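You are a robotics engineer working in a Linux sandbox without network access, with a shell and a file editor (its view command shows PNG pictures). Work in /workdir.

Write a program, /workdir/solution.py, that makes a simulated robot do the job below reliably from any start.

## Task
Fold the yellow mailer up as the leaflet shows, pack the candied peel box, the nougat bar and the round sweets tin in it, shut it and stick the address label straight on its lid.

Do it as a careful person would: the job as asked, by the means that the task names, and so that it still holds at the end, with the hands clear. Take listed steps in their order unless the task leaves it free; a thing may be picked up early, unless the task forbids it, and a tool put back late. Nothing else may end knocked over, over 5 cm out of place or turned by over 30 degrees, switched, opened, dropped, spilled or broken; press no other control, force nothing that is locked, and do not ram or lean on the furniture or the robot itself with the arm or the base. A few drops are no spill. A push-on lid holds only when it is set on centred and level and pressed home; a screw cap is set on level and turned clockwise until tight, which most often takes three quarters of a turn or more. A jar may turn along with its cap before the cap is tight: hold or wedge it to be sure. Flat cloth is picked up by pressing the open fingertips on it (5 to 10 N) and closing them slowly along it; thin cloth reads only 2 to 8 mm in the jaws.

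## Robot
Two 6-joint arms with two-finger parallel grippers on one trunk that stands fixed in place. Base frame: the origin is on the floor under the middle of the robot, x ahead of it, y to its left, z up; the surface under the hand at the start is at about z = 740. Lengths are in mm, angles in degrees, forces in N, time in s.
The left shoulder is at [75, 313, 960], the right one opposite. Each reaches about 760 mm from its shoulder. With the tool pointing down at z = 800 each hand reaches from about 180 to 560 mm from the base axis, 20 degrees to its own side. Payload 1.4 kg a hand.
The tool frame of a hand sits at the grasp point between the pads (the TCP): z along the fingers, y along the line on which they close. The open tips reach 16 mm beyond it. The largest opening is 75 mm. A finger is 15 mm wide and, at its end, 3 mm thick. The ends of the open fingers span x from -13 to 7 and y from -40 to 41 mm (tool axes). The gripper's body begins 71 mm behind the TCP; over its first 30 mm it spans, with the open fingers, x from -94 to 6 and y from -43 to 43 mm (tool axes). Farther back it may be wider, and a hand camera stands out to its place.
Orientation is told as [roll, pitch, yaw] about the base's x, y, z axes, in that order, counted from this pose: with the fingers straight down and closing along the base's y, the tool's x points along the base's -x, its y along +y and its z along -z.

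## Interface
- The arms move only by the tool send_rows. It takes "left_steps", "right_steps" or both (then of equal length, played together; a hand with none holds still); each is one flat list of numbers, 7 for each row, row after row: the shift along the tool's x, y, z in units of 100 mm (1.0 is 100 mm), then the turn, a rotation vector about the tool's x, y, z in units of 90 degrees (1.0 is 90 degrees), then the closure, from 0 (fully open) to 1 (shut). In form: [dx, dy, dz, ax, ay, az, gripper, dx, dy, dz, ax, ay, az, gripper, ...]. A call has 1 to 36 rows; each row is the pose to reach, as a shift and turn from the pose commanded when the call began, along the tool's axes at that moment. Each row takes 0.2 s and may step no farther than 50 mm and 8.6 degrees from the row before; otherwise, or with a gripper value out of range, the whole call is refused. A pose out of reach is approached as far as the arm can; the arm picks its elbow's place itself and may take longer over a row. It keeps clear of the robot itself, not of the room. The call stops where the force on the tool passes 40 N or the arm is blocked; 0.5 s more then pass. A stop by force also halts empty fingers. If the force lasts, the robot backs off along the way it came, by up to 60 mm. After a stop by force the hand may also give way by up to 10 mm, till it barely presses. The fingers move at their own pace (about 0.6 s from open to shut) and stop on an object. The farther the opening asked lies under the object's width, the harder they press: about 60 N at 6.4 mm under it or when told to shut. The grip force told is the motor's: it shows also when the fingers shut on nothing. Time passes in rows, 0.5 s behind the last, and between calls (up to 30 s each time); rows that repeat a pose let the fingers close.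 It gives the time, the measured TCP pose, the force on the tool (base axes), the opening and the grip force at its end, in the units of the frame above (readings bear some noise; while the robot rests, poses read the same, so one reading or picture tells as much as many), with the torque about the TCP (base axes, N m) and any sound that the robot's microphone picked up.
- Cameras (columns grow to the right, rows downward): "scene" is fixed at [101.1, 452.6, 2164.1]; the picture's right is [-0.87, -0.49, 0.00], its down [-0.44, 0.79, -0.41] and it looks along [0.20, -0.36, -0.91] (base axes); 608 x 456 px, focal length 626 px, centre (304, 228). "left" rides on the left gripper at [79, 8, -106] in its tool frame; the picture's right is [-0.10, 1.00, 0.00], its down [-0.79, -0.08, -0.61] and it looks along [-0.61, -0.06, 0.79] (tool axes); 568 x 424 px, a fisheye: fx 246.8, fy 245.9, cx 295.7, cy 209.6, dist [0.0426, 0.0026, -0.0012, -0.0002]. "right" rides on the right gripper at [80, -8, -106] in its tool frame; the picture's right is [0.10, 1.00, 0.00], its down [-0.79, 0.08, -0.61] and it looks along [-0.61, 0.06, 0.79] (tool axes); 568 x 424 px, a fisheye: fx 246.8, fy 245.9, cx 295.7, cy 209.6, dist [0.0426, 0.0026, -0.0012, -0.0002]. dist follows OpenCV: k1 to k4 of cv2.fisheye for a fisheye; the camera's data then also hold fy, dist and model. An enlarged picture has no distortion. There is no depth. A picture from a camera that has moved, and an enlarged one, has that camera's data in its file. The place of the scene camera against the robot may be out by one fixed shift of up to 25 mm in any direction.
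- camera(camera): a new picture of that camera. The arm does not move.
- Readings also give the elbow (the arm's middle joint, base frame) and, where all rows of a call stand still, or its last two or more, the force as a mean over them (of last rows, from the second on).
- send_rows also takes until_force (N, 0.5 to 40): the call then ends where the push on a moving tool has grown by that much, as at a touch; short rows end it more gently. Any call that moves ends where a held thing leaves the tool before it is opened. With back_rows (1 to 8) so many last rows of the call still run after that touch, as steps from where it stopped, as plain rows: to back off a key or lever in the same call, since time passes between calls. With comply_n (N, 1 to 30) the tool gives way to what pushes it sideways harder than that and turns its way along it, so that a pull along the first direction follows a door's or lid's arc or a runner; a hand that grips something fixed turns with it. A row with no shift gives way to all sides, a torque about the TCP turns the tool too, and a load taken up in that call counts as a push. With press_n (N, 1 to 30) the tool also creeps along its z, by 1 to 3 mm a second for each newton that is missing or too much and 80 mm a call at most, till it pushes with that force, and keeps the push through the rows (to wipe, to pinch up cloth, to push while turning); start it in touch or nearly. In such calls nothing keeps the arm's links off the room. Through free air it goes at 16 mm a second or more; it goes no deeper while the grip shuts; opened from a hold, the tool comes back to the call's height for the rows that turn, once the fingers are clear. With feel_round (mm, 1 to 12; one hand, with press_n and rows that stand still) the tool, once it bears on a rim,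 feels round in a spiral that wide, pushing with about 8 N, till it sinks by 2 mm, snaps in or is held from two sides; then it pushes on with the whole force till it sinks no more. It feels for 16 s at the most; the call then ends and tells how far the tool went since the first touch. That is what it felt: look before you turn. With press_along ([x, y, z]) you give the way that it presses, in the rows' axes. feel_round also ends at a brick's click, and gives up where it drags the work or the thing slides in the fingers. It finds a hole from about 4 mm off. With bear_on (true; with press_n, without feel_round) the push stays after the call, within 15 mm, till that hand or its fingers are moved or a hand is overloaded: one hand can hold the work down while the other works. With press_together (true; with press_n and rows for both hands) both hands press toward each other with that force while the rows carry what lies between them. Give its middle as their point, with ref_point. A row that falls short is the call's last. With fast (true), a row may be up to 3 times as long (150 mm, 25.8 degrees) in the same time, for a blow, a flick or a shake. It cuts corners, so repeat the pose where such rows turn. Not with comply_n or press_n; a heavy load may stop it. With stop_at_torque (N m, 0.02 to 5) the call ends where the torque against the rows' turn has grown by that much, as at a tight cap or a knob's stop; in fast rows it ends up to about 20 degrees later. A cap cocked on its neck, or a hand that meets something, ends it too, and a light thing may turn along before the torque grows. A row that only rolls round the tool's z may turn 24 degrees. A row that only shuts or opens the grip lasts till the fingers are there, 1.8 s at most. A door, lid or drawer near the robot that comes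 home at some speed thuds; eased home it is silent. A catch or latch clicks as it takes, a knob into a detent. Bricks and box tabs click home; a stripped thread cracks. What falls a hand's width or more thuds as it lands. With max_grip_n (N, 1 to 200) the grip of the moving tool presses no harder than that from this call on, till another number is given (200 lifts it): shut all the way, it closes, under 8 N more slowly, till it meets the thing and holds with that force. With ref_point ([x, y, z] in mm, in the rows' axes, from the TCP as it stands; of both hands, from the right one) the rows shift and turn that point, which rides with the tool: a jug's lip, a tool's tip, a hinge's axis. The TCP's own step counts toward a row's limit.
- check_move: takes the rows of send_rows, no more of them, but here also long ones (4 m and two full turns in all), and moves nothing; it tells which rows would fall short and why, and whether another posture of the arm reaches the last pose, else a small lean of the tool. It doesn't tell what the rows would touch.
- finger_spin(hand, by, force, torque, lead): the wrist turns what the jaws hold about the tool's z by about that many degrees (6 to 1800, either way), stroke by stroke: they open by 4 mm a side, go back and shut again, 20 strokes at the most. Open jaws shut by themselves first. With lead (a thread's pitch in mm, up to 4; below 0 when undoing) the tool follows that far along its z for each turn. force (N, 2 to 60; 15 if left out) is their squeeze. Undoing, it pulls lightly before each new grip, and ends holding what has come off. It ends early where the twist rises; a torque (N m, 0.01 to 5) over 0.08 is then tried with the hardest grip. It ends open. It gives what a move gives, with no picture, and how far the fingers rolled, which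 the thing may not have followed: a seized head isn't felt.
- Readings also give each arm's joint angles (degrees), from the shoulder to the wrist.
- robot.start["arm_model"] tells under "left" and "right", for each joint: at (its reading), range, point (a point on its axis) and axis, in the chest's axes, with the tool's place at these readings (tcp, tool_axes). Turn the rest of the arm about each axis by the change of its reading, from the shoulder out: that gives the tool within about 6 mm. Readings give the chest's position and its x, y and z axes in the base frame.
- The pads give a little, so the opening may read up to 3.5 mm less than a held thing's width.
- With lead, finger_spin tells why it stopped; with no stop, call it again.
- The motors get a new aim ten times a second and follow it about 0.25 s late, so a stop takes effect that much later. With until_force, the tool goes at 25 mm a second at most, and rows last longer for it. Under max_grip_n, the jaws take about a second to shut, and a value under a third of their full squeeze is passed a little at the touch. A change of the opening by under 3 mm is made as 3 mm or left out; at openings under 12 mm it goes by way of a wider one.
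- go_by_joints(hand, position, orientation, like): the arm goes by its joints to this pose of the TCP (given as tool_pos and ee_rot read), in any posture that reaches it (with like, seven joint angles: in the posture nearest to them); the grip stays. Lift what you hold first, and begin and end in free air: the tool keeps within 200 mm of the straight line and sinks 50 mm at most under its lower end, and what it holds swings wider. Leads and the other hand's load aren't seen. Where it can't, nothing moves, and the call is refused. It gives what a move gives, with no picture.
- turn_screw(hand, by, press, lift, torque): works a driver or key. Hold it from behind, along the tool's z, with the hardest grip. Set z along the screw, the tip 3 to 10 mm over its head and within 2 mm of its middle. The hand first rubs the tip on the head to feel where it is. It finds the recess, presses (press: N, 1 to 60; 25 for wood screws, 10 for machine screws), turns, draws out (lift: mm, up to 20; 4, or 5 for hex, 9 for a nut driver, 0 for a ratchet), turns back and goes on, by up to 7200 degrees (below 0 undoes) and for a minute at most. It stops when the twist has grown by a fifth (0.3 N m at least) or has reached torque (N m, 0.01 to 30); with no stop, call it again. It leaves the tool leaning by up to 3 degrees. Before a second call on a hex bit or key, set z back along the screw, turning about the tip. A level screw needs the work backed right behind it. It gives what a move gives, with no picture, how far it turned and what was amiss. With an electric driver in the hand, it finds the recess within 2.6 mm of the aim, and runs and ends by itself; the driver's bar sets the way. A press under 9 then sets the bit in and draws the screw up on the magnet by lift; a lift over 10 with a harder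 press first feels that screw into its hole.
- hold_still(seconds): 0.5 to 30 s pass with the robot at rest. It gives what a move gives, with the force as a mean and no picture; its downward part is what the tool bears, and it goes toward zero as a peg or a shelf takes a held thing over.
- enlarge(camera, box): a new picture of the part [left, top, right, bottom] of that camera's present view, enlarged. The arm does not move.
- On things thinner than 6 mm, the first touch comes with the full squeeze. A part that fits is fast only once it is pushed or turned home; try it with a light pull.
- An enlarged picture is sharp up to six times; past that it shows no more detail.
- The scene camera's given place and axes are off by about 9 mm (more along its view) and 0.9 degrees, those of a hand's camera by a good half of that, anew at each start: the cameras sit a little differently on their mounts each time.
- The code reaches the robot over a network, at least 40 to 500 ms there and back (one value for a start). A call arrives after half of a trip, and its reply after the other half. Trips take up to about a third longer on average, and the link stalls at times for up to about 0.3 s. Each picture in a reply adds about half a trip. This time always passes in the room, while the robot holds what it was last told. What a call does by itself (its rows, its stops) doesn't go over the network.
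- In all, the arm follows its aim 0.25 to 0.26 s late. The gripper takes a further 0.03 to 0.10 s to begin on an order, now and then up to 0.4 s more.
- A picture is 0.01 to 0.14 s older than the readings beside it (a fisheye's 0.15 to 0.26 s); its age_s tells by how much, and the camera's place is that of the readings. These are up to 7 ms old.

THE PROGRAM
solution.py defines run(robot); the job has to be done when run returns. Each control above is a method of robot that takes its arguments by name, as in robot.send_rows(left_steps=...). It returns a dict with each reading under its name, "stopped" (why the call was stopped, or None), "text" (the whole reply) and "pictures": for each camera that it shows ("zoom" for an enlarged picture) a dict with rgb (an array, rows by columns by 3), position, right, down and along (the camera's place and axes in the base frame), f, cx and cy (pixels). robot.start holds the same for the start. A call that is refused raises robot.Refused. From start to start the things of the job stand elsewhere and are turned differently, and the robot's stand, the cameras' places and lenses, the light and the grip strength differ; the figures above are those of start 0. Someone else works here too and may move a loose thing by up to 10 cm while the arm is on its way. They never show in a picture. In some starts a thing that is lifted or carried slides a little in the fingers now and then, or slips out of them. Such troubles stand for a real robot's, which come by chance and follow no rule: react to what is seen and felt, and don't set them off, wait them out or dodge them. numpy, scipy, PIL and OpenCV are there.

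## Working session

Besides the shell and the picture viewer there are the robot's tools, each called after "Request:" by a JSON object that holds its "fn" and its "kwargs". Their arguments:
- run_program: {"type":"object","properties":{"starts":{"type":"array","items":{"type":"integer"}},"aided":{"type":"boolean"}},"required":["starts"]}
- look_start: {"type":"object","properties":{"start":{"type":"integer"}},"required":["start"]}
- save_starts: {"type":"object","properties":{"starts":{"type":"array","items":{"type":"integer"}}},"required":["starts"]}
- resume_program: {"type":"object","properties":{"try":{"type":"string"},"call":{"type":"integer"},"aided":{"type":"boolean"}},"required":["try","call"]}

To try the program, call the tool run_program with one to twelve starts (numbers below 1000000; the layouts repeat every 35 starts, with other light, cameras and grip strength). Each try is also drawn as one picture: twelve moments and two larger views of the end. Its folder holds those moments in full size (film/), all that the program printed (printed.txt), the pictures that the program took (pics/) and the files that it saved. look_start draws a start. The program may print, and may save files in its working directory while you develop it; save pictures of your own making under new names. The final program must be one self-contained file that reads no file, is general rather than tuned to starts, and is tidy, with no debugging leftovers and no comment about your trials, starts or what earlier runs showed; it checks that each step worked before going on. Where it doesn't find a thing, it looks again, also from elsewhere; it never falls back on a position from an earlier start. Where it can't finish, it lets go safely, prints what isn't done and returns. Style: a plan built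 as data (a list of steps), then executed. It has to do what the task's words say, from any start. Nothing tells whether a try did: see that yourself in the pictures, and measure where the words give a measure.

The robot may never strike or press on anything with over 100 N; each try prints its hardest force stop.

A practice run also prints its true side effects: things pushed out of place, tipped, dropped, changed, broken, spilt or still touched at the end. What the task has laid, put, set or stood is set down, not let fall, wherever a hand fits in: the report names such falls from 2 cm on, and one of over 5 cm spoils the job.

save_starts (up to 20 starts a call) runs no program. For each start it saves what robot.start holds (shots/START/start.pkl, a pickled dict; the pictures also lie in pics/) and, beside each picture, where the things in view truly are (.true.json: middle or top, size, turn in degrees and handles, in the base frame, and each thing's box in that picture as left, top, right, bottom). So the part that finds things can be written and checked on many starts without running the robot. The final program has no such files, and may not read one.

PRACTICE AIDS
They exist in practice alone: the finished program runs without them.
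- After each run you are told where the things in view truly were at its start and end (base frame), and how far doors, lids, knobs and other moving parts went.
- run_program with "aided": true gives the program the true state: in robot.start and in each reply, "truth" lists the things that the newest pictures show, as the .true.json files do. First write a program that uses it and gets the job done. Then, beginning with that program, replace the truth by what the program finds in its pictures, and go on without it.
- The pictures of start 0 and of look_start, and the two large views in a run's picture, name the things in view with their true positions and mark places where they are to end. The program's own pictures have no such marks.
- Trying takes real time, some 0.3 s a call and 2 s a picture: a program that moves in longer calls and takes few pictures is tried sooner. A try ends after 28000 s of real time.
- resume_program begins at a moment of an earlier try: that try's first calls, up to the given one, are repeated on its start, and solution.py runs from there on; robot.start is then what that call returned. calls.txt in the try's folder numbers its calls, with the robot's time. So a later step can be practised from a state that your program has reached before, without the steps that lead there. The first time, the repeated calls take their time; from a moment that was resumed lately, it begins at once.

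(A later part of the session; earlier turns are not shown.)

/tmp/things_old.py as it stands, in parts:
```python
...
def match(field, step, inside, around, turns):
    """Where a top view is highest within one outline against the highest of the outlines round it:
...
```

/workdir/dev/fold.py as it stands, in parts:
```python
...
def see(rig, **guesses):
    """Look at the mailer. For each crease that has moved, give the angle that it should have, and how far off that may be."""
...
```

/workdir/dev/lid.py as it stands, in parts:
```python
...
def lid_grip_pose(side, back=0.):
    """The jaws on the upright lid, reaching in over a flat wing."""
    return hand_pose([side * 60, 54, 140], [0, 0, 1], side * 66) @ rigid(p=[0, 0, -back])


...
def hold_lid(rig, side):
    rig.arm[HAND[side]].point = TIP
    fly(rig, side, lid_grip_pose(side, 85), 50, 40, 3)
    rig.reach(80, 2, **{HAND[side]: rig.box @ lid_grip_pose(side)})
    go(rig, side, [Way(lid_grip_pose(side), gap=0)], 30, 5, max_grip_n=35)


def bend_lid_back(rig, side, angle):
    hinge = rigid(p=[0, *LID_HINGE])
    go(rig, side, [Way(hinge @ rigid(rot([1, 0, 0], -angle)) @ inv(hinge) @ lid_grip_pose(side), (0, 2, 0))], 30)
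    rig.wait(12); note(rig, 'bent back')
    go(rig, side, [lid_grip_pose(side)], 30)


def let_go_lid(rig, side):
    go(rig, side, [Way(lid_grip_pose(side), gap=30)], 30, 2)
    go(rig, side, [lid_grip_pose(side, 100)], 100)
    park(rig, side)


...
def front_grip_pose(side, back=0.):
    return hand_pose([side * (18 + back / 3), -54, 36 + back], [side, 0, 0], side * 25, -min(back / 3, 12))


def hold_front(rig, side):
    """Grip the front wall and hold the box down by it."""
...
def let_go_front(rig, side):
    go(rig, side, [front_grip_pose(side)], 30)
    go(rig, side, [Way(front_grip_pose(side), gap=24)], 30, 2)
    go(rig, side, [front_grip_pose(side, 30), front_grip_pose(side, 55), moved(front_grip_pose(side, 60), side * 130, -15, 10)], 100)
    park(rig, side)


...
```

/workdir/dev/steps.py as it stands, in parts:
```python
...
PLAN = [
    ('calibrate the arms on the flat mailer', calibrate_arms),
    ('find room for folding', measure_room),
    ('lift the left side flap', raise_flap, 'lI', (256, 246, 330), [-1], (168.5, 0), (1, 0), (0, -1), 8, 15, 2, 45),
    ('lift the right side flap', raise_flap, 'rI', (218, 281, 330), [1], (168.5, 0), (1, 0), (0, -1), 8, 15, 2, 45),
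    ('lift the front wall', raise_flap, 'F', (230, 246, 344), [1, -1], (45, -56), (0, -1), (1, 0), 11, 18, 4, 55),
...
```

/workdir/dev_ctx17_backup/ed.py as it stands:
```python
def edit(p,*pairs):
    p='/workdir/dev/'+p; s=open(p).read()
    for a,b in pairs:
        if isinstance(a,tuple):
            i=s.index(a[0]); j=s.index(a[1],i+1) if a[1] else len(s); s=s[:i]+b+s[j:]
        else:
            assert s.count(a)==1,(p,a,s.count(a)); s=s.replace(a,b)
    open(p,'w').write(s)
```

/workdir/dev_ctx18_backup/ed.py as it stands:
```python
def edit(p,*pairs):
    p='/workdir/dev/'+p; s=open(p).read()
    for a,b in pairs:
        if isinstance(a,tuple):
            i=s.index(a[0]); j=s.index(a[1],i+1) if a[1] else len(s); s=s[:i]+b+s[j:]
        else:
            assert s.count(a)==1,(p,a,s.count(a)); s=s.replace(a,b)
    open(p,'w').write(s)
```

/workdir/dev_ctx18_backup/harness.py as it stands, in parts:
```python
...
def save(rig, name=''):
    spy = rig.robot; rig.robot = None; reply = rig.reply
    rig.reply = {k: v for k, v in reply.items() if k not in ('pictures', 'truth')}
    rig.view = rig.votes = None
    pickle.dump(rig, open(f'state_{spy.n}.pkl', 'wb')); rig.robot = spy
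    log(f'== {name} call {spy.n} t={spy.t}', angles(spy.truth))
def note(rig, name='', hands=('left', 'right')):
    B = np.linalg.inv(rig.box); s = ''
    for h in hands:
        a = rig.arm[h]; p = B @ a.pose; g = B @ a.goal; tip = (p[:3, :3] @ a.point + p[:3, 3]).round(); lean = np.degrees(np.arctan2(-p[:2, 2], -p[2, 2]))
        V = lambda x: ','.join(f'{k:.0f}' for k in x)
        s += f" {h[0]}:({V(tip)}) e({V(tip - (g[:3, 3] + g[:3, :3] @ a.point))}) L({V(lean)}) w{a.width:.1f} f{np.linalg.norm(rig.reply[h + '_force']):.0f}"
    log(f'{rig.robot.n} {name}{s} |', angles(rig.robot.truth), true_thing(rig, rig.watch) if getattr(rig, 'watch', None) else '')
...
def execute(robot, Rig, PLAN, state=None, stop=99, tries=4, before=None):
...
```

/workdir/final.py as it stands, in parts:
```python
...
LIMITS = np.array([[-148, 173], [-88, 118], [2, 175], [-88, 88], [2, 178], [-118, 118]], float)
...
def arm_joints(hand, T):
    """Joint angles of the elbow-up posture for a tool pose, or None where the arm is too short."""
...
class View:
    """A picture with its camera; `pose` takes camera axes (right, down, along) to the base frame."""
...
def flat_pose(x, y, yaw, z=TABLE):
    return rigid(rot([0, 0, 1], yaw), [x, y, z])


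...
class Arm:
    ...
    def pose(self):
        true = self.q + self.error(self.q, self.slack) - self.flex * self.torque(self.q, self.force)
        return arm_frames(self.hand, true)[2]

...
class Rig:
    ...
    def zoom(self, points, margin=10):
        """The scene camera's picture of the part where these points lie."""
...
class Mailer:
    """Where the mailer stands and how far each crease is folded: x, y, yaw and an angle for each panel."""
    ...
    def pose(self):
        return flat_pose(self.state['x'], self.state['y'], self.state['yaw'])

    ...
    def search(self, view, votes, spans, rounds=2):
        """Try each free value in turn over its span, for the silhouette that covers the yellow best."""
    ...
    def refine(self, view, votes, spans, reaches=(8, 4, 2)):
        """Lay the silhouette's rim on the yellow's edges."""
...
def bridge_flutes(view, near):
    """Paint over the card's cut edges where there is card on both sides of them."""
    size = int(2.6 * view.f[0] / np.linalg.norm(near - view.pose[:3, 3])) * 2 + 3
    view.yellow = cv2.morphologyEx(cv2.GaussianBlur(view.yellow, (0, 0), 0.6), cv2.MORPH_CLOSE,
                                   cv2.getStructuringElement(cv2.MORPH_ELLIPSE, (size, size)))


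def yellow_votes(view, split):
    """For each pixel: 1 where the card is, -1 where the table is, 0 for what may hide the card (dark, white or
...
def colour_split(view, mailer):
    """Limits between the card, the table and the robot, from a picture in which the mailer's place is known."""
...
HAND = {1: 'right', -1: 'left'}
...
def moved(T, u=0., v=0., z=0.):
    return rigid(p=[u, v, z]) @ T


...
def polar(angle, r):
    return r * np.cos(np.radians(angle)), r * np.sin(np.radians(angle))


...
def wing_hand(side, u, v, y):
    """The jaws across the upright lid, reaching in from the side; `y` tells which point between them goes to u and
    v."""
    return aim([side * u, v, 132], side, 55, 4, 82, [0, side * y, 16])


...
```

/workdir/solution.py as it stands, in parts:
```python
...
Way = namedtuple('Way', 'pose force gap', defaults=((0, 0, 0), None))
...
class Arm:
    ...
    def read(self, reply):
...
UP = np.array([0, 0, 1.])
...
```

```bash
cd /workdir && cmp solution.py /tmp/final_097.py && echo same && cat > /tmp/cs2.py <<'EOF'
import glob,os,sys
from PIL import Image,ImageDraw
runs=sorted(glob.glob('runs/%s_start*'%sys.argv[1]),key=lambda r:int(r.split('start')[1]))
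W,H=216,162
S=Image.new('RGB',(6*W,((len(runs)+2)//3)*H))
for i,r in enumerate(runs):
    ps=sorted(glob.glob(r+'/pics/*.png'),key=lambda p:int(os.path.basename(p).split('_')[0]))
    lefts=[k for k,p in enumerate(ps) if p.endswith('_left.png') and k>30 and k<len(ps)-(14 if 'labelled' in open(r+'/printed.txt').read() else 0)]
    print(r[-3:],len(lefts),end='; ')
    for j,p in enumerate((ps[min(lefts[-1]+3,len(ps)-1)] if lefts else ps[-2],ps[-1])):
        im=Image.open(p); im.thumbnail((W,H)); S.paste(im,((i%3*2+j)*W,i//3*H))
    ImageDraw.Draw(S).text((i%3*2*W+4,i//3*H+4),r.split('start')[1],fill='white')
S.save('pics/t.png')
EOF
python3 /tmp/cs2.py 099; echo; ls runs/099_start261/pics | grep png | tail -8 | tr '\n' ' '; tail -22 runs/099_start261/calls.txt | tr '\n' ';'
```

```text
same
239 6; 240 6; 241 8; 257 6; 258 6; 259 8; 260 6; 261 6; 262 6; 263 6; 264 6; 
464_left.png 469_left.png 475_zoom.png 489_zoom.png 490_zoom.png 514_zoom.png 526_zoom.png 538_zoom.png 469 1085.4 s send_rows;470 1089.9 s send_rows;471 1090.2 s enlarge;472 1094.8 s send_rows;473 1096.6 s send_rows;474 1097.8 s send_rows;475 1099.0 s send_rows;476 1100.8 s send_rows;477 1103.6 s send_rows;478 1104.8 s send_rows;479 1106.5 s send_rows;480 1108.3 s send_rows;481 1112.7 s send_rows;482 1113.1 s enlarge;483 1115.0 s send_rows;484 1117.4 s send_rows;485 1119.5 s send_rows;486 1123.5 s send_rows;487 1124.7 s send_rows;488 1127.1 s send_rows;489 1128.1 s send_rows;490 1129.1 s send_rows;
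```

View /workdir/pics/t.png

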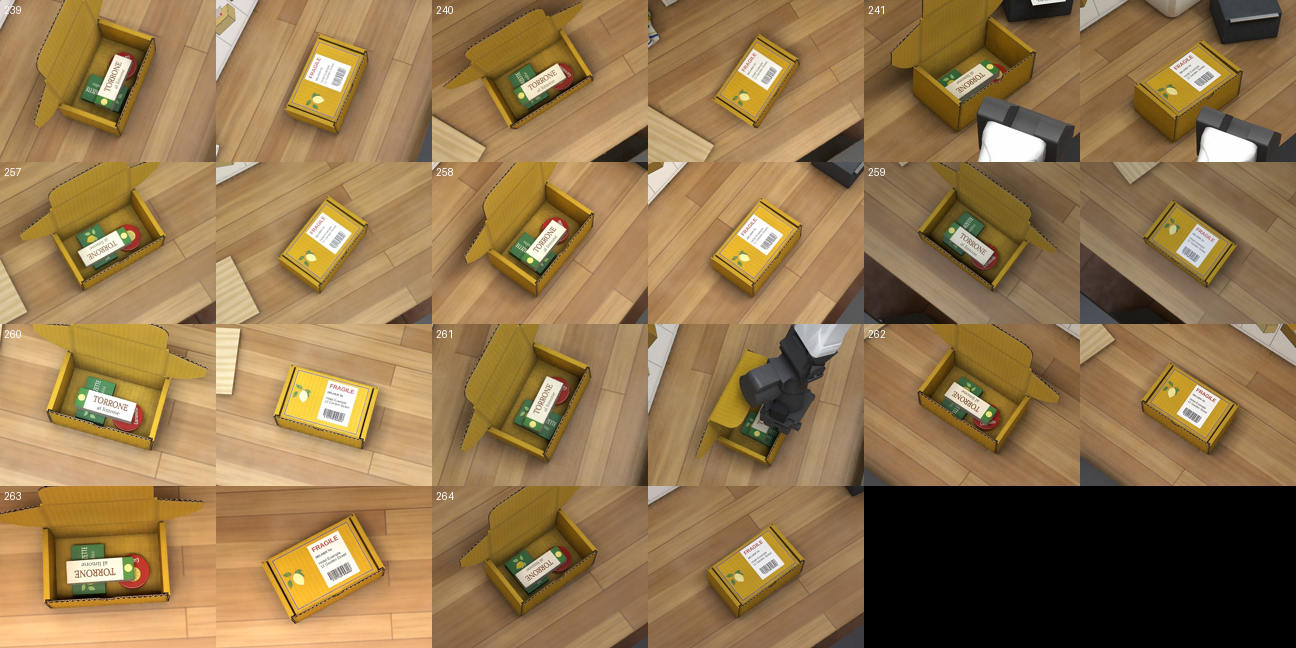

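```bash
cd /workdir && cat dev/offl.py && cat > /tmp/m.py <<'EOF'
import sys,json,glob,os; sys.path.insert(0,'/workdir')
from final import *
from PIL import Image
def view(p):
    j=json.load(open(p[:-4]+'.json')); j['rgb']=np.array(Image.open(p).convert('RGB')); return View(j)
r='runs/099_start261/pics/'
print(list(json.load(open(r+'489_zoom.json'))))
ps=sorted(glob.glob(r+'*zoom.png'))
base=dict(x=398,y=11,yaw=-93,lO=90,lT=90,lI=90,lfe=90,lbe=90,rO=90,rT=90,rI=90,rfe=90,rbe=90,F=90,B=90,lid=0)
for p in ps:
    n=int(os.path.basename(p)[:3])
    if n<370: continue
    v=view(p); m=Mailer(flat_pose(398,11,-93)); m.state.update(base)
    if n>510: m.state['tuck']=72
    if n>520: m.state['rW']=88
    try:
        split=colour_split(v,m); bridge_flutes(v,m.pose[:3,3]); votes=yellow_votes(v,split)
        sp={'x':40,'y':40,'yaw':12,'lid':10}
        m.search(v,votes,sp,3); m.refine(v,votes,sp)
        print(n,[round(m.state[k],1) for k in sp])
    except Exception as e: print(n,'-')
def margin(hand,T):
    q=arm_joints(hand,T)
    return -99 if q is None else min(np.minimum(q - LIMITS[:, 0], LIMITS[:, 1] - q) - [0, 0, 16, 0, 0, 0])
for side in (-1,1):
  wide=58
  at = lambda a, off=0.: wing_hand(side, *(np.add([76.6, 54], polar(-a, 41)) + polar(90 - a, 4.5 + off)), -wide / 2 - 1.2)
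  P=[moved(at(0,14),side*60,0,10),moved(at(0,14),side*40),at(0,14),at(60),at(125)]+[wing_hand(side, u, 60, g / 2) for u, g in ((48, 44), (125, 48), (185, 48))]
  for x in (380,392,405):
    for yaw in (-98,-94,-90,-86,-82):
        print(side,x,yaw,[int(margin(HAND[side],flat_pose(x,15,yaw)@T)) for T in P])
EOF
python3 /tmp/m.py 2>&1 | grep -v Warn
```

```text
"""Dev only: pictures of a run as Views."""
import json, pickle, glob
from PIL import Image
from mailer import *
def load_view(png):
    d=json.load(open(png[:-4]+'.json')); d['rgb']=np.array(Image.open(png).convert('RGB')); return View(d)
def load_rig(run,n): return pickle.load(open(glob.glob(f'/workdir/runs/{run}*/state_{n}.pkl')[0],'rb'))
def make_view(d):
    P=d['pose']; return View(dict(rgb=d['rgb'],right=P[:3,0],down=P[:3,1],along=P[:3,2],position=P[:3,3],f=d['f'][0],fy=d['f'][1],cx=d['centre'][0]+.5,cy=d['centre'][1]+.5,dist=d['dist']))
def load_views(folder):
    D,T=pickle.load(open(folder+'/views.pkl','rb')); return [(n,make_view(d)) for n,d in D],T
def sheet(ims,cols,size=(400,300),name='/workdir/pics/t.png'):
    ims=[cv2.resize(np.ascontiguousarray(i),size,interpolation=cv2.INTER_AREA) for i in ims]; ims+=[0*ims[0]]*(-len(ims)%cols)
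    cv2.imwrite(name,np.vstack([np.hstack(ims[i:i+cols]) for i in range(0,len(ims),cols)])[:,:,::-1])
  return _methods._mean(a, axis=axis, dtype=dtype,
  ret = um.true_divide(
  ret = ret.dtype.type(ret / rcount)
['position', 'right', 'down', 'along', 'f', 'cx', 'cy', 'age_s']
372 [np.float64(388.6), np.float64(14.2), np.float64(-89.8), np.float64(-1.5)]
395 [np.float64(382.3), np.float64(10.8), np.float64(-99.7), np.float64(-0.1)]
397 [np.float64(382.3), np.float64(9.1), np.float64(-99.7), np.float64(1.5)]
398 [np.float64(398.0), np.float64(11.0), np.float64(-93.0), np.float64(0.0)]
412 [np.float64(382.1), np.float64(10.7), np.float64(-99.4), np.float64(-0.2)]
423 [np.float64(382.2), np.float64(10.8), np.float64(-99.6), np.float64(-0.1)]
424 [np.float64(382.4), np.float64(10.5), np.float64(-99.5), np.float64(-0.1)]
427 [np.float64(382.3), np.float64(9.2), np.float64(-99.7), np.float64(1.4)]
428 [np.float64(398.0), np.float64(11.0), np.float64(-93.0), np.float64(0.0)]
442 [np.float64(382.1), np.float64(10.6), np.float64(-99.5), np.float64(-0.1)]
456 [np.float64(382.2), np.float64(10.9), np.float64(-99.6), np.float64(-0.0)]
457 [np.float64(382.3), np.float64(10.5), np.float64(-99.5), np.float64(-0.0)]
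459 [np.float64(382.2), np.float64(9.2), np.float64(-99.6), np.float64(1.2)]
460 [np.float64(398.0), np.float64(11.0), np.float64(-93.0), np.float64(0.0)]
475 [np.float64(382.1), np.float64(10.8), np.float64(-99.5), np.float64(-0.0)]
489 [np.float64(382.8), np.float64(10.8), np.float64(-100.3), np.float64(-1.5)]
490 [np.float64(382.9), np.float64(10.5), np.float64(-100.1), np.float64(-1.5)]
514 [np.float64(390.1), np.float64(9.9), np.float64(-100.9), np.float64(4.9)]
526 [np.float64(391.1), np.float64(14.8), np.float64(-100.4), np.float64(4.4)]
538 [np.float64(387.9), np.float64(14.8), np.float64(-99.7), np.float64(3.5)]
-1 380 -98 [-3, 3, 13, 27, 33, 33, 23, 10]
-1 380 -94 [7, 13, 23, 33, 33, 33, 31, 18]
-1 380 -90 [16, 23, 32, 33, 27, 27, 33, 25]
-1 380 -86 [25, 31, 33, 33, 21, 20, 33, 32]
-1 380 -82 [33, 33, 32, 26, 15, 14, 33, 34]
-1 392 -98 [-11, -1, 9, 25, 33, 33, 21, 7]
-1 392 -94 [4, 10, 20, 33, 33, 33, 29, 16]
-1 392 -90 [14, 20, 29, 33, 28, 27, 33, 24]
-1 392 -86 [23, 29, 33, 33, 21, 21, 33, 31]
-1 392 -82 [31, 33, 32, 26, 15, 14, 33, 34]
-1 405 -98 [-99, -99, 3, 22, 33, 33, 18, 5]
-1 405 -94 [0, 6, 16, 31, 33, 33, 27, 14]
-1 405 -90 [11, 17, 26, 33, 28, 28, 33, 22]
-1 405 -86 [21, 27, 33, 33, 22, 21, 33, 30]
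-1 405 -82 [30, 33, 32, 26, 15, 15, 33, 34]
1 380 -98 [33, 33, 25, 18, 7, 6, 26, 33]
1 380 -94 [32, 33, 31, 25, 14, 13, 33, 33]
1 380 -90 [23, 29, 33, 31, 20, 19, 33, 32]
1 380 -86 [14, 20, 29, 33, 26, 26, 33, 24]
1 380 -82 [2, 9, 19, 33, 33, 32, 29, 16]
1 392 -98 [33, 33, 25, 18, 8, 7, 26, 33]
1 392 -94 [30, 33, 31, 25, 14, 13, 33, 33]
1 392 -90 [21, 27, 33, 31, 21, 20, 33, 31]
1 392 -86 [11, 17, 26, 33, 27, 26, 33, 22]
1 392 -82 [-2, 5, 15, 31, 33, 33, 27, 13]
1 405 -98 [33, 33, 25, 19, 9, 8, 26, 33]
1 405 -94 [28, 33, 31, 25, 15, 14, 33, 33]
1 405 -90 [18, 24, 33, 32, 21, 21, 33, 29]
1 405 -86 [6, 13, 22, 33, 28, 27, 33, 20]
1 405 -82 [-99, -2, 9, 28, 33, 33, 24, 11]
```

```bash
cd /workdir && cat /tmp/sol_full.py && cp /tmp/sol_full.py solution.py && grep -n "def hold_front" -A16 dev/lid.py && grep -n "def hold_lid" -A20 dev/lid.py && grep -n "def note" -A14 dev/*.py | cut -d- -f3- | cut -c1-200; cp /tmp/final_097.py final_097_ok.py
```

```text
import sys; sys.path.insert(0,'/workdir/dev')
from steps import *
from harness import execute
def run(robot):
    execute(robot,Rig,PLAN)
101:def hold_front(rig, side):
102-    """Grip the front wall and hold the box down by it."""
103-    rig.arm[HAND[side]].point = TIP
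104-    fly(rig, side, front_grip_pose(side, 50), 24, 5, 1.5, 60, [moved(front_grip_pose(side, 50), side * 140, -15, 30)])
105-    go(rig, side, [front_grip_pose(side, 30), front_grip_pose(side)], 70, 1)
106-    go(rig, side, [Way(front_grip_pose(side), gap=0)], 30, 5, max_grip_n=30)
107-    go(rig, side, [Way(front_grip_pose(side), -8 * UP)], 30)
108-
109-
110-def let_go_front(rig, side):
111-    go(rig, side, [front_grip_pose(side)], 30)
112-    go(rig, side, [Way(front_grip_pose(side), gap=24)], 30, 2)
113-    go(rig, side, [front_grip_pose(side, 30), front_grip_pose(side, 55), moved(front_grip_pose(side, 60), side * 130, -15, 10)], 100)
114-    park(rig, side)
115-
116-
117-def wall_top_pose(side, z):
23:def hold_lid(rig, side):
24-    rig.arm[HAND[side]].point = TIP
25-    fly(rig, side, lid_grip_pose(side, 85), 50, 40, 3)
26-    rig.reach(80, 2, **{HAND[side]: rig.box @ lid_grip_pose(side)})
27-    go(rig, side, [Way(lid_grip_pose(side), gap=0)], 30, 5, max_grip_n=35)
28-
29-
30-def bend_lid_back(rig, side, angle):
31-    hinge = rigid(p=[0, *LID_HINGE])
32-    go(rig, side, [Way(hinge @ rigid(rot([1, 0, 0], -angle)) @ inv(hinge) @ lid_grip_pose(side), (0, 2, 0))], 30)
33-    rig.wait(12); note(rig, 'bent back')
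34-    go(rig, side, [lid_grip_pose(side)], 30)
35-
36-
37-def let_go_lid(rig, side):
38-    go(rig, side, [Way(lid_grip_pose(side), gap=30)], 30, 2)
39-    go(rig, side, [lid_grip_pose(side, 100)], 100)
40-    park(rig, side)
41-
42-
43-def squeeze_flap(rig, side, at, gaps, seconds):
dev/harness.py:46:def note(rig, name='', hands=('left', 'right')):
    B = np.linalg.inv(rig.box); s = ''
    for h in hands:
        a = rig.arm[h]; p = B @ a.pose; g = B @ a.goal; tip = (p[:3, :3] @ a.point + p[:3, 3]).round(); lean = np.degrees(np.arctan2(-p[:2, 2], -p[2, 2]))
        V = lambda x: ','.join(f'{k:.0f}' for k in x)
        s += f" {h[0]}:({V(tip)}) e({V(tip - (g[:3, 3] + g[:3, :3] @ a.point))}) L({V(lean)}) w{a.width:.1f} f{np.linalg.norm(rig.reply[h + '_force']):.0f}"
    log(f'{rig.robot.n} {name}{s} |', angles(rig.robot.truth), true_thing(rig, rig.watch) if getattr(rig, 'watch', None) else '')
DATA = []
def record(rig):
    r = rig.reply
    DATA.append({h: dict(told=a.told.copy(), q=a.q.copy(), F=r.get(h + '_mean force', r[h + '_force']), M=r[h + '_wrist_torque']) for h, a in rig.arm.items()})
    pickle.dump(DATA, open('data.pkl', 'wb'))
def snap(rig, name, half=200, centre=(0, 40, 40), hands=()):
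    import cv2
    from kin import apply

dev/harness.py:86:def note_sight(rig, spans, share):
    s = rig.mailer.state
    log(f'{rig.robot.n} SEE {share:.2f}', ' '.join(f'{k}={s[k]:.0f}' for k in ['x', 'y', 'yaw', *spans]), '|', angles(rig.robot.truth))
    v = rig.view; pickle.dump((dict(rgb=v.rgb, pose=v.pose, f=v.f, centre=v.centre, dist=v.dist), dict(s), spans, rig.split, rig.robot.truth), open(f'see_{rig.robot.n:04d}.pkl', 'wb'))
def true_thing(rig, name):
    return ' '.join(f"{t['centre'][0]:.0f},{t['centre'][1]:.0f},{t['foot_top_z'][0]:.0f}-{t['foot_top_z'][1]:.0f},y{t['yaw']:.0f},t{t['tilt']}" for t in rig.robot.truth or [] if t['name'].endswith(nam
dev/harness.py:92:def note_thing(rig, what, thing, pose, likeness):
    rig.watch = thing.name
    log(f'{rig.robot.n} THING {what} {thing.name[-6:]} {likeness:.2f}', ','.join(f'{x:.0f}' for x in (*pose[:3, 3], np.degrees(np.arctan2(pose[1, 0], pose[0, 0])))), '|', true_thing(rig, thing.name))
def execute(robot, Rig, PLAN, state=None, stop=99, tries=4, before=None):
    rig = start(robot, Rig, state); rig.__dict__.setdefault('done', 0)
    try:
        if before: before(rig)
        for k in range(rig.done, min(len(PLAN), stop)):
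            what, step, *args = PLAN[k]
            import steps; steps.carry_out(rig, step, args, tries)
            rig.done = k + 1; rig.watch = None; save(rig, f'{k} {what}')
        print('all done')
    except Exception as e:
        log('FAILED', rig.done, traceback.format_exc()); print('stopped', rig.done, repr(e)[:100]); save(rig, 'stopped'); import steps; steps.let_go(rig)
    return rig

dev/harness.py:118:def note_miss(rig, misses):
    if LOG and max(misses.values()) > 13: log(f'   miss {rig.robot.n}', {h: rig.arm[h].lag.round() for h in misses})
def keep_view(rig, v, name):
    pickle.dump((dict(rgb=v.rgb, pose=v.pose, f=v.f, centre=v.centre, dist=v.dist), dict(rig.mailer.state), {}, rig.split, rig.robot.truth), open(f'view_{rig.robot.n:04d}_{name}.pkl', 'wb'))
```

```bash
cd /workdir && cat > /tmp/e.py <<'EOF'
import sys; sys.path.insert(0,'/workdir/dev')
from ed import edit
edit('lid.py',
("side * 140, -15, 30)])\n","side * 140, -15, 30)]); note(rig, 'over front')\n"),
("front_grip_pose(side)], 70, 1)\n","front_grip_pose(side)], 70, 1); note(rig, 'astride front')\n"),
("[Way(front_grip_pose(side), -8 * UP)], 30)\n","[Way(front_grip_pose(side), -8 * UP)], 30); note(rig, 'front held')\n"),
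("[Way(front_grip_pose(side), gap=24)], 30, 2)\n","[Way(front_grip_pose(side), gap=24)], 30, 2); note(rig, 'front open')\n"),
("side * 130, -15, 10)], 100)\n","side * 130, -15, 10)], 100); note(rig, 'front left')\n"),
("rig.box @ lid_grip_pose(side)})\n","rig.box @ lid_grip_pose(side)}); note(rig, 'astride lid')\n"),
("[Way(lid_grip_pose(side), gap=30)], 30, 2)\n","[Way(lid_grip_pose(side), gap=30)], 30, 2); note(rig, 'lid open')\n"))
EOF
python3 /tmp/e.py; sed -i 's/execute(robot,Rig,PLAN)/execute(robot,Rig,PLAN,stop=19)/' solution.py; cat solution.py
```

```text
import sys; sys.path.insert(0,'/workdir/dev')
from steps import *
from harness import execute
def run(robot):
    execute(robot,Rig,PLAN,stop=19)
```

Request:
{"fn": "run_program", "kwargs": {"starts": [261,241], "aided": true}}

```text
start 261: the program ran to its end; ended at 789 s after 338 calls; force stops 0; side effects: none; picture: runs/100_start261/film.png
truly, at the start (base frame, mm): yellow mailer middle [357.0, 28.0, 741.0], turned -124.0 degrees; candied peel box middle [391.0, 392.0, 757.0], turned -80.0 degrees; yellow mailer inside top [361.0, 26.0, 743.0], turned -124.0 degrees; nougat bar middle [469.0, 412.0, 757.0], turned -73.0 degrees; round sweets tin middle [313.0, 373.0, 757.0], turned -76.0 degrees; address label middle [276.0, -376.0, 815.0], turned -100.0 degrees; yellow mailer right outer wall middle [288.0, -76.0, 741.0], turned to -0.0 degrees (shut 90.0, open 0.0); yellow mailer right wall top middle [265.0, -109.0, 741.0], turned to 0.0 degrees (shut 90.0, open 0.0); yellow mailer right front ear middle [223.0, -13.0, 741.0], turned to -0.0 degrees (shut 90.0, open 0.0); yellow mailer right inner wall middle [243.0, -142.0, 741.0], turned to 0.0 degrees (shut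 90.0, open 0.0); order board middle [391.0, 392.0, 744.0], turned -76.0 degrees; yellow mailer right back ear middle [370.0, -112.0, 741.0], turned to 0.0 degrees (shut 90.0, open 0.0); yellow mailer left front ear middle [344.0, 168.0, 741.0], turned to -0.0 degrees (shut 90.0, open 0.0); yellow mailer front wall middle [282.0, 78.0, 741.0], turned to 0.0 degrees (shut 90.0, open 0.0); yellow mailer left inner wall middle [471.0, 197.0, 741.0], turned to 0.0 degrees (shut 90.0, open 0.0); yellow mailer back wall middle [433.0, -23.0, 741.0], turned to -0.0 degrees (shut 90.0, open 0.0)
truly, at the end (base frame, mm): yellow mailer middle [394.0, 12.0, 741.0], turned -90.0 degrees; candied peel box middle [391.0, 392.0, 757.0], turned -80.0 degrees; yellow mailer inside top [398.0, 12.0, 743.0], turned -90.0 degrees; nougat bar middle [469.0, 412.0, 757.0], turned -73.0 degrees; round sweets tin middle [393.0, -22.0, 751.0], turned -11.0 degrees; address label middle [276.0, -376.0, 815.0], turned -100.0 degrees; label feeder middle [319.0, -384.0, 777.0], turned -100.0 degrees; order board middle [391.0, 392.0, 744.0], turned -76.0 degrees; yellow mailer left lid wing middle [451.0, 116.0, 866.0], turned to 1.0 degrees (shut 90.0, open 0.0); yellow mailer left wall top middle [394.0, 98.0, 815.0], turned to 90.1 degrees (shut 90.0, open 0.0); yellow mailer left front ear middle [364.0, 98.0, 777.0], turned to 89.5 degrees (shut 90.0, open 0.0); yellow mailer left outer wall middle [394.0, 101.0, 778.0], turned to 89.6 degrees (shut 90.0, open 0.0); yellow mailer right lid wing middle [450.0, -92.0, 866.0], turned to 0.0 degrees (shut 90.0, open 0.0)
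truly, parts that move: yellow mailer right outer wall turns from 90 (shut) to 0 (open) degrees: -0 at the start, -0 to 90.4 on the way, 89.6 at the end; yellow mailer right wall top turns from 90 (shut) to 0 (open) degrees: 0 at the start, -0.4 to 90.7 on the way, 89.9 at the end; yellow mailer right front ear turns from 90 (shut) to 0 (open) degrees: -0 at the start, -6.7 to 163.4 on the way, 89.5 at the end; yellow mailer right inner wall turns from 90 (shut) to 0 (open) degrees: 0 at the start, 0 to 132.4 on the way, 89.6 at the end; yellow mailer right back ear turns from 90 (shut) to 0 (open) degrees: 0 at the start, -7.5 to 163.9 on the way, 89.5 at the end; yellow mailer left front ear turns from 90 (shut) to 0 (open) degrees: -0 at the start, -6.7 to 170.8 on the way, 89.5 at the end; yellow mailer front wall turns from 90 (shut) to 0 (open) degrees: 0 at the start, 0 to 139.6 on the way, 89.2 at the end; yellow mailer left inner wall turns from 90 (shut) to 0 (open) degrees: 0 at the start, 0 to 125.2 on the way, 89.3 at the end
all done

start 241: the program ran to its end; ended at 989 s after 427 calls; force stops 0; side effects: none; picture: runs/100_start241/film.png
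truly, at the start (base frame, mm): yellow mailer middle [372.0, 105.0, 741.0], turned -73.0 degrees; candied peel box middle [358.0, 527.0, 757.0], turned 151.0 degrees; yellow mailer inside top [376.0, 107.0, 743.0], turned -73.0 degrees; nougat bar middle [325.0, 454.0, 757.0], turned 158.0 degrees; round sweets tin middle [391.0, 600.0, 757.0], turned 155.0 degrees; address label middle [438.0, -205.0, 815.0], turned -123.0 degrees; yellow mailer front wall middle [286.0, 79.0, 741.0], turned to 0.0 degrees (shut 90.0, open 0.0); yellow mailer right front ear middle [319.0, -25.0, 741.0], turned to -0.0 degrees (shut 90.0, open 0.0); yellow mailer left front ear middle [255.0, 183.0, 741.0], turned to -0.0 degrees (shut 90.0, open 0.0); yellow mailer right outer wall middle [409.0, -14.0, 741.0], turned to -0.0 degrees (shut 90.0, open 0.0); yellow mailer left outer wall middle [336.0, 225.0, 741.0], turned to -0.0 degrees (shut 90.0, open 0.0); yellow mailer right wall top middle [421.0, -52.0, 741.0], turned to 0.0 degrees (shut 90.0, open 0.0); yellow mailer left inner wall middle [312.0, 300.0, 741.0], turned to 0.0 degrees (shut 90.0, open 0.0); yellow mailer back wall middle [459.0, 132.0, 741.0], turned to -0.0 degrees (shut 90.0, open 0.0); yellow mailer left wall top middle [324.0, 263.0, 741.0], turned to 0.0 degrees (shut 90.0, open 0.0); yellow mailer right inner wall middle [432.0, -90.0, 741.0], turned to 0.0 degrees (shut 90.0, open 0.0)
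truly, at the end (base frame, mm): yellow mailer middle [399.0, 5.0, 741.0], turned -92.0 degrees; candied peel box middle [358.0, 527.0, 757.0], turned 151.0 degrees; yellow mailer inside top [403.0, 5.0, 743.0], turned -92.0 degrees; nougat bar middle [325.0, 454.0, 757.0], turned 158.0 degrees; round sweets tin middle [388.0, -31.0, 751.0], turned 148.0 degrees; address label middle [438.0, -205.0, 815.0], turned -123.0 degrees; order board middle [358.0, 527.0, 744.0], turned 155.0 degrees; label feeder middle [474.0, -228.0, 777.0], turned -123.0 degrees; yellow mailer left lid wing middle [459.0, 107.0, 866.0], turned to 1.4 degrees (shut 90.0, open 0.0); yellow mailer left wall top middle [402.0, 90.0, 815.0], turned to 88.4 degrees (shut 90.0, open 0.0); yellow mailer left front ear middle [372.0, 91.0, 777.0], turned to 89.5 degrees (shut 90.0, open 0.0); yellow mailer right lid wing middle [452.0, -101.0, 866.0], turned to 0.1 degrees (shut 90.0, open 0.0); yellow mailer left outer wall middle [403.0, 94.0, 778.0], turned to 89.6 degrees (shut 90.0, open 0.0)
truly, parts that move: yellow mailer front wall turns from 90 (shut) to 0 (open) degrees: 0 at the start, 0 to 140.5 on the way, 89.2 at the end; yellow mailer right front ear turns from 90 (shut) to 0 (open) degrees: -0 at the start, -8.2 to 164 on the way, 89.5 at the end; yellow mailer left front ear turns from 90 (shut) to 0 (open) degrees: -0 at the start, -8.2 to 172 on the way, 89.5 at the end; yellow mailer right outer wall turns from 90 (shut) to 0 (open) degrees: -0 at the start, -0.4 to 90.4 on the way, 89.6 at the end; yellow mailer left outer wall turns from 90 (shut) to 0 (open) degrees: -0 at the start, -0 to 90.7 on the way, 89.6 at the end; yellow mailer right wall top turns from 90 (shut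) to 0 (open) degrees: 0 at the start, -0.3 to 89.7 on the way, 89.5 at the end; yellow mailer left inner wall turns from 90 (shut) to 0 (open) degrees: 0 at the start, 0 to 124.3 on the way, 91.1 at the end; yellow mailer back wall turns from 90 (shut) to 0 (open) degrees: -0 at the start, -0 to 140.2 on the way, 89.1 at the end
all done
```

```bash
cd /workdir && cp final_097_ok.py solution.py; grep -n "^== " runs/100_start261/log.txt | tail -4 | cut -c1-100; awk '/^== .*16 roll/,/^== .*17 set/' runs/100_start261/log.txt | cut -c1-170 | head -20; echo; grep "^== " runs/100_start241/log.txt | cut -c1-70 | tr '\n' ';'; echo; ls runs/099_start261/pics | grep png | sed -n '/^33[0-9]/,/^40/p' | tr '\n' ' '; grep -n "enlarge" runs/099_start261/calls.txt | awk -F: '$1>290 && $1<370' | tr '\n' ' '
```

```text
124:== 15 fold the right back ear in call 274 t=658.5 B=88 F=88 box=402,22,-89,t0 lI=89 lO=90 lT=91 
141:== 16 roll and lock the right side wall call 306 t=731.5 box=392,13,-90,t0 lO=90 lT=90 lfe=90
143:== 17 set the lid upright call 307 t=731.5 box=392,13,-90,t0 lO=90 lT=90 lfe=90
155:== 18 pack the round sweets tin call 338 t=788.2 box=394,12,-90,t0 lO=90 lT=90 lfe=90
== 16 roll and lock the right side wall call 306 t=731.5 box=392,13,-90,t0 lO=90 lT=90 lfe=90
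307 SEE 0.94 x=398 y=14 yaw=-91 lid=-0 lW=8 rW=6 | box=392,13,-90,t0 lO=90 lT=90 lfe=90
== 17 set the lid upright call 307 t=731.5 box=392,13,-90,t0 lO=90 lT=90 lfe=90

== 0 calibrate the arms on the flat mailer call 50 t=98.0 box=372,105,;== 1 find room for folding call 71 t=137.6 box=372,105,-73,t0;== 2 lift the left side flap call 101 t=209.7 box=359,120,-86,t0 lI=20;== 3 lift the right side flap call 133 t=286.1 box=356,149,-89,t0 lI=2;== 4 lift the front wall call 150 t=328.5 F=21 box=356,147,-89,t0 lI=2;== 5 lift the back wall call 180 t=400.0 F=21 box=354,122,-91,t16 lI=2;== 6 fold the back wall up call 198 t=472.0 box=352,122,-91,t0 lI=20;== 7 make room at the front wall call 208 t=494.1 F=21 box=409,123,-90;== 8 fold the front wall up call 240 t=616.6 F=84 box=409,123,-90,t0 l;== 9 hold the base down call 245 t=627.6 B=77 F=84 box=409,123,-90,t0 ;== 10 fold the left front ear in call 263 t=661.8 B=77 F=67 box=409,12;== 11 fold the left back ear in call 281 t=696.8 B=60 F=67 box=409,123;== 12 set the walls upright call 293 t=729.4 B=81 F=84 box=409,123,-90;== 13 roll and lock the left side wall call 334 t=808.8 B=88 F=88 box=;== 14 fold the right front ear in call 346 t=832.3 B=88 F=88 box=409,1;== 15 fold the right back ear in call 360 t=859.6 B=88 F=88 box=409,19;== 16 roll and lock the right side wall call 390 t=922.7 box=400,7,-92;== 17 set the lid upright call 393 t=929.1 box=400,7,-92,t0 lO=90 lT=8;== 18 pack the round sweets tin call 427 t=988.9 box=399,5,-92,t0 lO=9;
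335_zoom.png 336_zoom.png 372_zoom.png 395_zoom.png 397_zoom.png 398_zoom.png 403_left.png 323:323 773.5 s enlarge 345:345 835.5 s enlarge 347:347 838.7 s enlarge 348:348 840.8 s enlarge 361:361 866.2 s enlarge 
```

```bash
cd /workdir && cat > solution.py <<'EOF'
import sys; sys.path.insert(0,'/workdir/dev')
from steps import *
from harness import execute, note
def before(rig):
    for k in range(2):
        hold_front(rig, 1); hold_lid(rig, -1); note(rig,'lid held')
        bend_lid_back(rig, -1, 7.6); note(rig,'upright')
        let_go_lid(rig, -1); note(rig,'lid left'); let_go_front(rig, 1)
        see(rig, lid=(0, 10))
def run(robot):
    execute(robot,Rig,PLAN,state=('100_start261',307),stop=0,before=before)
EOF
awk 'NR>=323 && NR<=345{printf "%s:%.1f ",$1,$2-p}{p=$2}' runs/099_start261/calls.txt
```

```text
323:0.4 324:4.9 325:1.8 326:1.2 327:1.8 328:2.7 329:1.2 330:5.1 331:1.6 332:2.4 333:1.2 334:3.8 335:1.8 336:12.8 337:1.8 338:1.7 339:1.8 340:4.4 341:1.2 342:1.8 343:2.8 344:3.9 345:0.3 
```

Request:
{"fn": "resume_program", "kwargs": {"try": "100_start261", "call": 307, "aided": true}}

```text
start 261: the program ran to its end; ended at 858 s after 46 calls; force stops 0; side effects: none; picture: runs/101_start261/film.png
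truly, at the start (base frame, mm): yellow mailer middle [357.0, 28.0, 741.0], turned -124.0 degrees; candied peel box middle [391.0, 392.0, 757.0], turned -80.0 degrees; yellow mailer inside top [361.0, 26.0, 743.0], turned -124.0 degrees; nougat bar middle [469.0, 412.0, 757.0], turned -73.0 degrees; round sweets tin middle [313.0, 373.0, 757.0], turned -76.0 degrees; address label middle [276.0, -376.0, 815.0], turned -100.0 degrees; yellow mailer right outer wall middle [288.0, -76.0, 741.0], turned to -0.0 degrees (shut 90.0, open 0.0); yellow mailer right wall top middle [265.0, -109.0, 741.0], turned to 0.0 degrees (shut 90.0, open 0.0); yellow mailer right front ear middle [223.0, -13.0, 741.0], turned to -0.0 degrees (shut 90.0, open 0.0); yellow mailer right inner wall middle [243.0, -142.0, 741.0], turned to 0.0 degrees (shut 90.0, open 0.0); order board middle [391.0, 392.0, 744.0], turned -76.0 degrees; yellow mailer right back ear middle [370.0, -112.0, 741.0], turned to 0.0 degrees (shut 90.0, open 0.0); yellow mailer left front ear middle [344.0, 168.0, 741.0], turned to -0.0 degrees (shut 90.0, open 0.0); yellow mailer front wall middle [282.0, 78.0, 741.0], turned to 0.0 degrees (shut 90.0, open 0.0); yellow mailer left inner wall middle [471.0, 197.0, 741.0], turned to 0.0 degrees (shut 90.0, open 0.0); yellow mailer back wall middle [433.0, -23.0, 741.0], turned to -0.0 degrees (shut 90.0, open 0.0)
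truly, at the end (base frame, mm): yellow mailer middle [402.0, 13.0, 741.0], turned -90.0 degrees; candied peel box middle [391.0, 392.0, 757.0], turned -80.0 degrees; yellow mailer inside top [406.0, 13.0, 743.0], turned -90.0 degrees; nougat bar middle [469.0, 412.0, 757.0], turned -73.0 degrees; round sweets tin middle [313.0, 373.0, 757.0], turned -76.0 degrees; address label middle [276.0, -376.0, 815.0], turned -100.0 degrees; label feeder middle [319.0, -384.0, 777.0], turned -100.0 degrees; order board middle [391.0, 392.0, 744.0], turned -76.0 degrees; yellow mailer left lid wing middle [456.0, 117.0, 866.0], turned to 0.4 degrees (shut 90.0, open 0.0); yellow mailer left wall top middle [403.0, 99.0, 815.0], turned to 90.0 degrees (shut 90.0, open 0.0); yellow mailer left front ear middle [373.0, 99.0, 776.0], turned to 89.5 degrees (shut 90.0, open 0.0); yellow mailer right lid wing middle [456.0, -91.0, 866.0], turned to 0.0 degrees (shut 90.0, open 0.0)
truly, parts that move: yellow mailer right outer wall turns from 90 (shut) to 0 (open) degrees: -0 at the start, -0 to 90.4 on the way, 89.6 at the end; yellow mailer right wall top turns from 90 (shut) to 0 (open) degrees: 0 at the start, -0.4 to 90.7 on the way, 89.7 at the end; yellow mailer right front ear turns from 90 (shut) to 0 (open) degrees: -0 at the start, -6.7 to 163.4 on the way, 89.5 at the end; yellow mailer right inner wall turns from 90 (shut) to 0 (open) degrees: 0 at the start, 0 to 132.4 on the way, 89.7 at the end; yellow mailer right back ear turns from 90 (shut) to 0 (open) degrees: 0 at the start, -7.5 to 163.9 on the way, 89.5 at the end; yellow mailer left front ear turns from 90 (shut) to 0 (open) degrees: -0 at the start, -6.7 to 170.8 on the way, 89.5 at the end; yellow mailer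 front wall turns from 90 (shut) to 0 (open) degrees: 0 at the start, 0 to 139.6 on the way, 90.2 at the end; yellow mailer left inner wall turns from 90 (shut) to 0 (open) degrees: 0 at the start, 0 to 125.2 on the way, 89.4 at the end
all done
```

```bash
cd /workdir && cp final_097_ok.py solution.py; cut -c1-175 runs/101_start261/log.txt | sed 's/ lO=.*//' | head -13; python3 - <<'EOF'
from PIL import Image
S=Image.new('RGB',(900,338))
for i,n in enumerate(('372','395')):
    im=Image.open(f'runs/099_start261/pics/{n}_zoom.png'); im.thumbnail((450,338)); S.paste(im,(450*i,0))
S.save('pics/t.png')
EOF
```

```text
312 over front l:(-452,-182,290) e(2,-3,-6) L(-1,0) w33.8 f2 r:(35,-55,86) e(0,-1,-0) L(25,-12) w23.9 f1 | B=89 F=89 box=392,13,-90,t0 lT=90 rI=90 rO=90 rT=90 rbe=90 rfe=90 
313 astride front l:(-452,-182,290) e(2,-3,-6) L(-1,0) w33.8 f2 r:(21,-55,35) e(3,-1,-1) L(24,-1) w23.9 f4 | B=90 F=90 box=396,13,-90,t0 lI=89 lT=90 lfe=90 rI=90 rO=90 rT=90 r
315 front held l:(-452,-182,290) e(2,-3,-6) L(-1,0) w33.8 f2 r:(17,-55,37) e(-1,-1,1) L(25,0) w2.3 f9 | B=90 F=90 box=401,13,-90,t0 lI=89 lT=90 lfe=90 rI=90 rO=90 rT=90 rbe=90
318 astride lid l:(-61,53,140) e(-1,-1,-0) L(-67,0) w49.0 f1 r:(17,-55,37) e(-1,-1,1) L(25,0) w2.3 f10 | F=90 box=401,13,-90,t0 lT=90 rI=90 rO=90 rT=90 rbe=90 rfe=90 
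319 lid held l:(-61,54,141) e(-1,0,1) L(-66,-0) w2.7 f1 r:(17,-55,37) e(-1,-1,1) L(25,0) w2.3 f11 | F=90 box=401,13,-90,t0 lT=90 rI=90 rO=90 rT=90 rbe=90 rfe=90 
321 bent back l:(-60,64,140) e(0,1,1) L(-66,7) w2.7 f6 r:(16,-54,37) e(-2,0,1) L(25,0) w2.3 f9 | F=90 box=402,13,-90,t0 lT=90 lid=-4.3 rI=90 rO=90 rT=90 rbe=90 rfe=90 
322 upright l:(-59,54,141) e(1,0,1) L(-66,0) w2.7 f3 r:(17,-54,37) e(-1,0,1) L(25,0) w2.3 f10 | F=90 box=402,13,-90,t0 lT=90 rI=90 rO=90 rT=90 rbe=90 rfe=90 
323 lid open l:(-59,54,141) e(1,0,1) L(-66,-0) w30.0 f3 r:(17,-54,37) e(-1,0,1) L(25,0) w2.3 f10 | F=90 box=402,13,-90,t0 lT=90 rI=90 rO=90 rT=90 rbe=90 rfe=90 
325 lid left l:(-451,-169,224) e(3,4,4) L(-0,-1) w30.0 f3 r:(17,-54,37) e(-1,0,1) L(25,0) w2.3 f11 | B=90 F=90 box=402,13,-90,t0 lI=89 lT=90 lfe=90 rI=90 rO=90 rT=90 rbe=90 rf
327 front open l:(-455,-172,225) e(-1,1,5) L(0,-0) w30.0 f3 r:(18,-54,36) e(0,0,-0) L(25,-0) w24.3 f1 | B=90 F=90 box=402,13,-90,t0 lI=89 lT=90 lfe=90 rI=90 rO=90 rT=90 rbe=90
328 front left l:(-455,-172,225) e(-1,1,5) L(0,-0) w30.0 f3 r:(167,-66,109) e(-1,3,3) L(25,-13) w24.3 f3 | B=90 F=90 box=402,13,-90,t0 rI=90 rO=90 rT=90 rbe=90 rfe=90 
330 SEE 0.96 x=399 y=15 yaw=-91 lid=1 | box=402,13,-90,t0 lT=90 lfe=90
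334 over front l:(-453,-177,225) e(-1,1,5) L(0,-0) w30.0 f2 r:(33,-54,86) e(-2,0,-0) L(25,-12) w24.3 f2 | B=90 F=90 box=402,13,-90,t0 lT=90 rI=90 rO=90 rT=90 rbe=90 rfe=90 
```

View /workdir/pics/t.png

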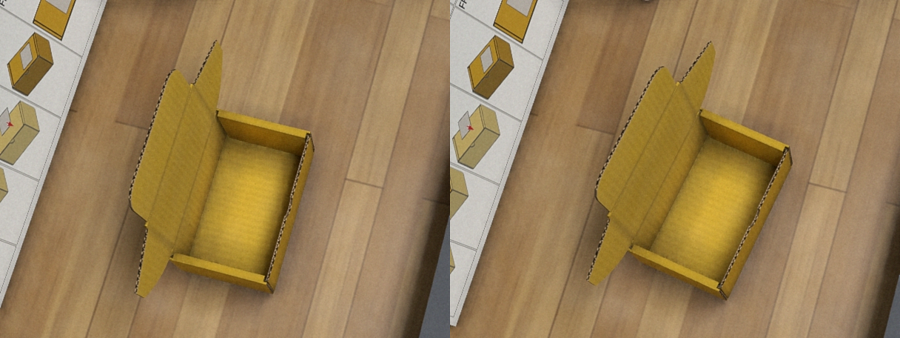

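```bash
cd /workdir && python3 - <<'EOF'
import glob,re,numpy as np
A=[];B=[]
for f in sorted(glob.glob('runs/0[89]?_start*/log.txt')):
    last=None;got={}
    for l in open(f):
        m=re.search(r'SEE \S+ x=(-?\d+) y=(-?\d+) yaw=(-?\d+)',l)
        if m: last=tuple(map(int,m.groups()))
        m=re.match(r'== (\d+) (pack the nougat|let go of the lid)',l)
        if m and last: got[m[2][:3]]=last
    if len(got)==2: A.append(got['pac']);B.append(got['let'])
A=np.array(A);B=np.array(B);print(len(A))
for X in (A,B,B-A): print(np.percentile(X,[0,3,10,50,90,97,100],axis=0).round().T.tolist())
EOF
grep -n "def set_lid_upright" -A24 dev/steps.py; grep -n "392, 15" dev/*.py; grep -n "BOARD = " dev/steps.py
```

```text
41
[[388.0, 388.0, 389.0, 391.0, 395.0, 400.0, 403.0], [9.0, 10.0, 12.0, 15.0, 21.0, 21.0, 23.0], [-94.0, -93.0, -92.0, -91.0, -89.0, -89.0, -88.0]]
[[387.0, 387.0, 388.0, 392.0, 396.0, 399.0, 405.0], [7.0, 11.0, 12.0, 16.0, 23.0, 25.0, 26.0], [-94.0, -93.0, -92.0, -91.0, -90.0, -89.0, -88.0]]
[[-4.0, -3.0, -2.0, 1.0, 3.0, 4.0, 5.0], [-7.0, -5.0, -2.0, 2.0, 5.0, 6.0, 7.0], [-1.0, -1.0, -1.0, 0.0, 1.0, 1.0, 1.0]]
129:def set_lid_upright(rig):
130-    """A lid that leans over the tray would be in the way of the hand that packs."""
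131-    lean = see(rig, lid=(4, 10), lW=(0, 15), rW=(0, 15))['lid']
132-    if lean < 0.5:
133-        return True
134-    hold_front(rig, 1)
135-    hold_lid(rig, -1)
136-    bend_lid_back(rig, -1, lean + 7)
137-    let_go_lid(rig, -1)
138-    let_go_front(rig, 1)
139-    return see(rig, lid=(0, 10))['lid'] < 3
140-
141-
142-def take_hold(rig, side, hold, release):
143-    hold(rig, side)
144-    if has_card(rig, side):
145-        return True
146-    release(rig, side)
147-    see(rig, lid=(0, 8))
148-    return False
149-
150-
151-def turn_flap_in(rig, side, fold, flap, angle):
152-    swept = fold(rig, side)
153-    park(rig, side)
dev/steps.py:124:    drag(rig, -1, flat_pose(392, 15, -90))
4:BOARD = (150, 240)      # the size of the board under the goods
```

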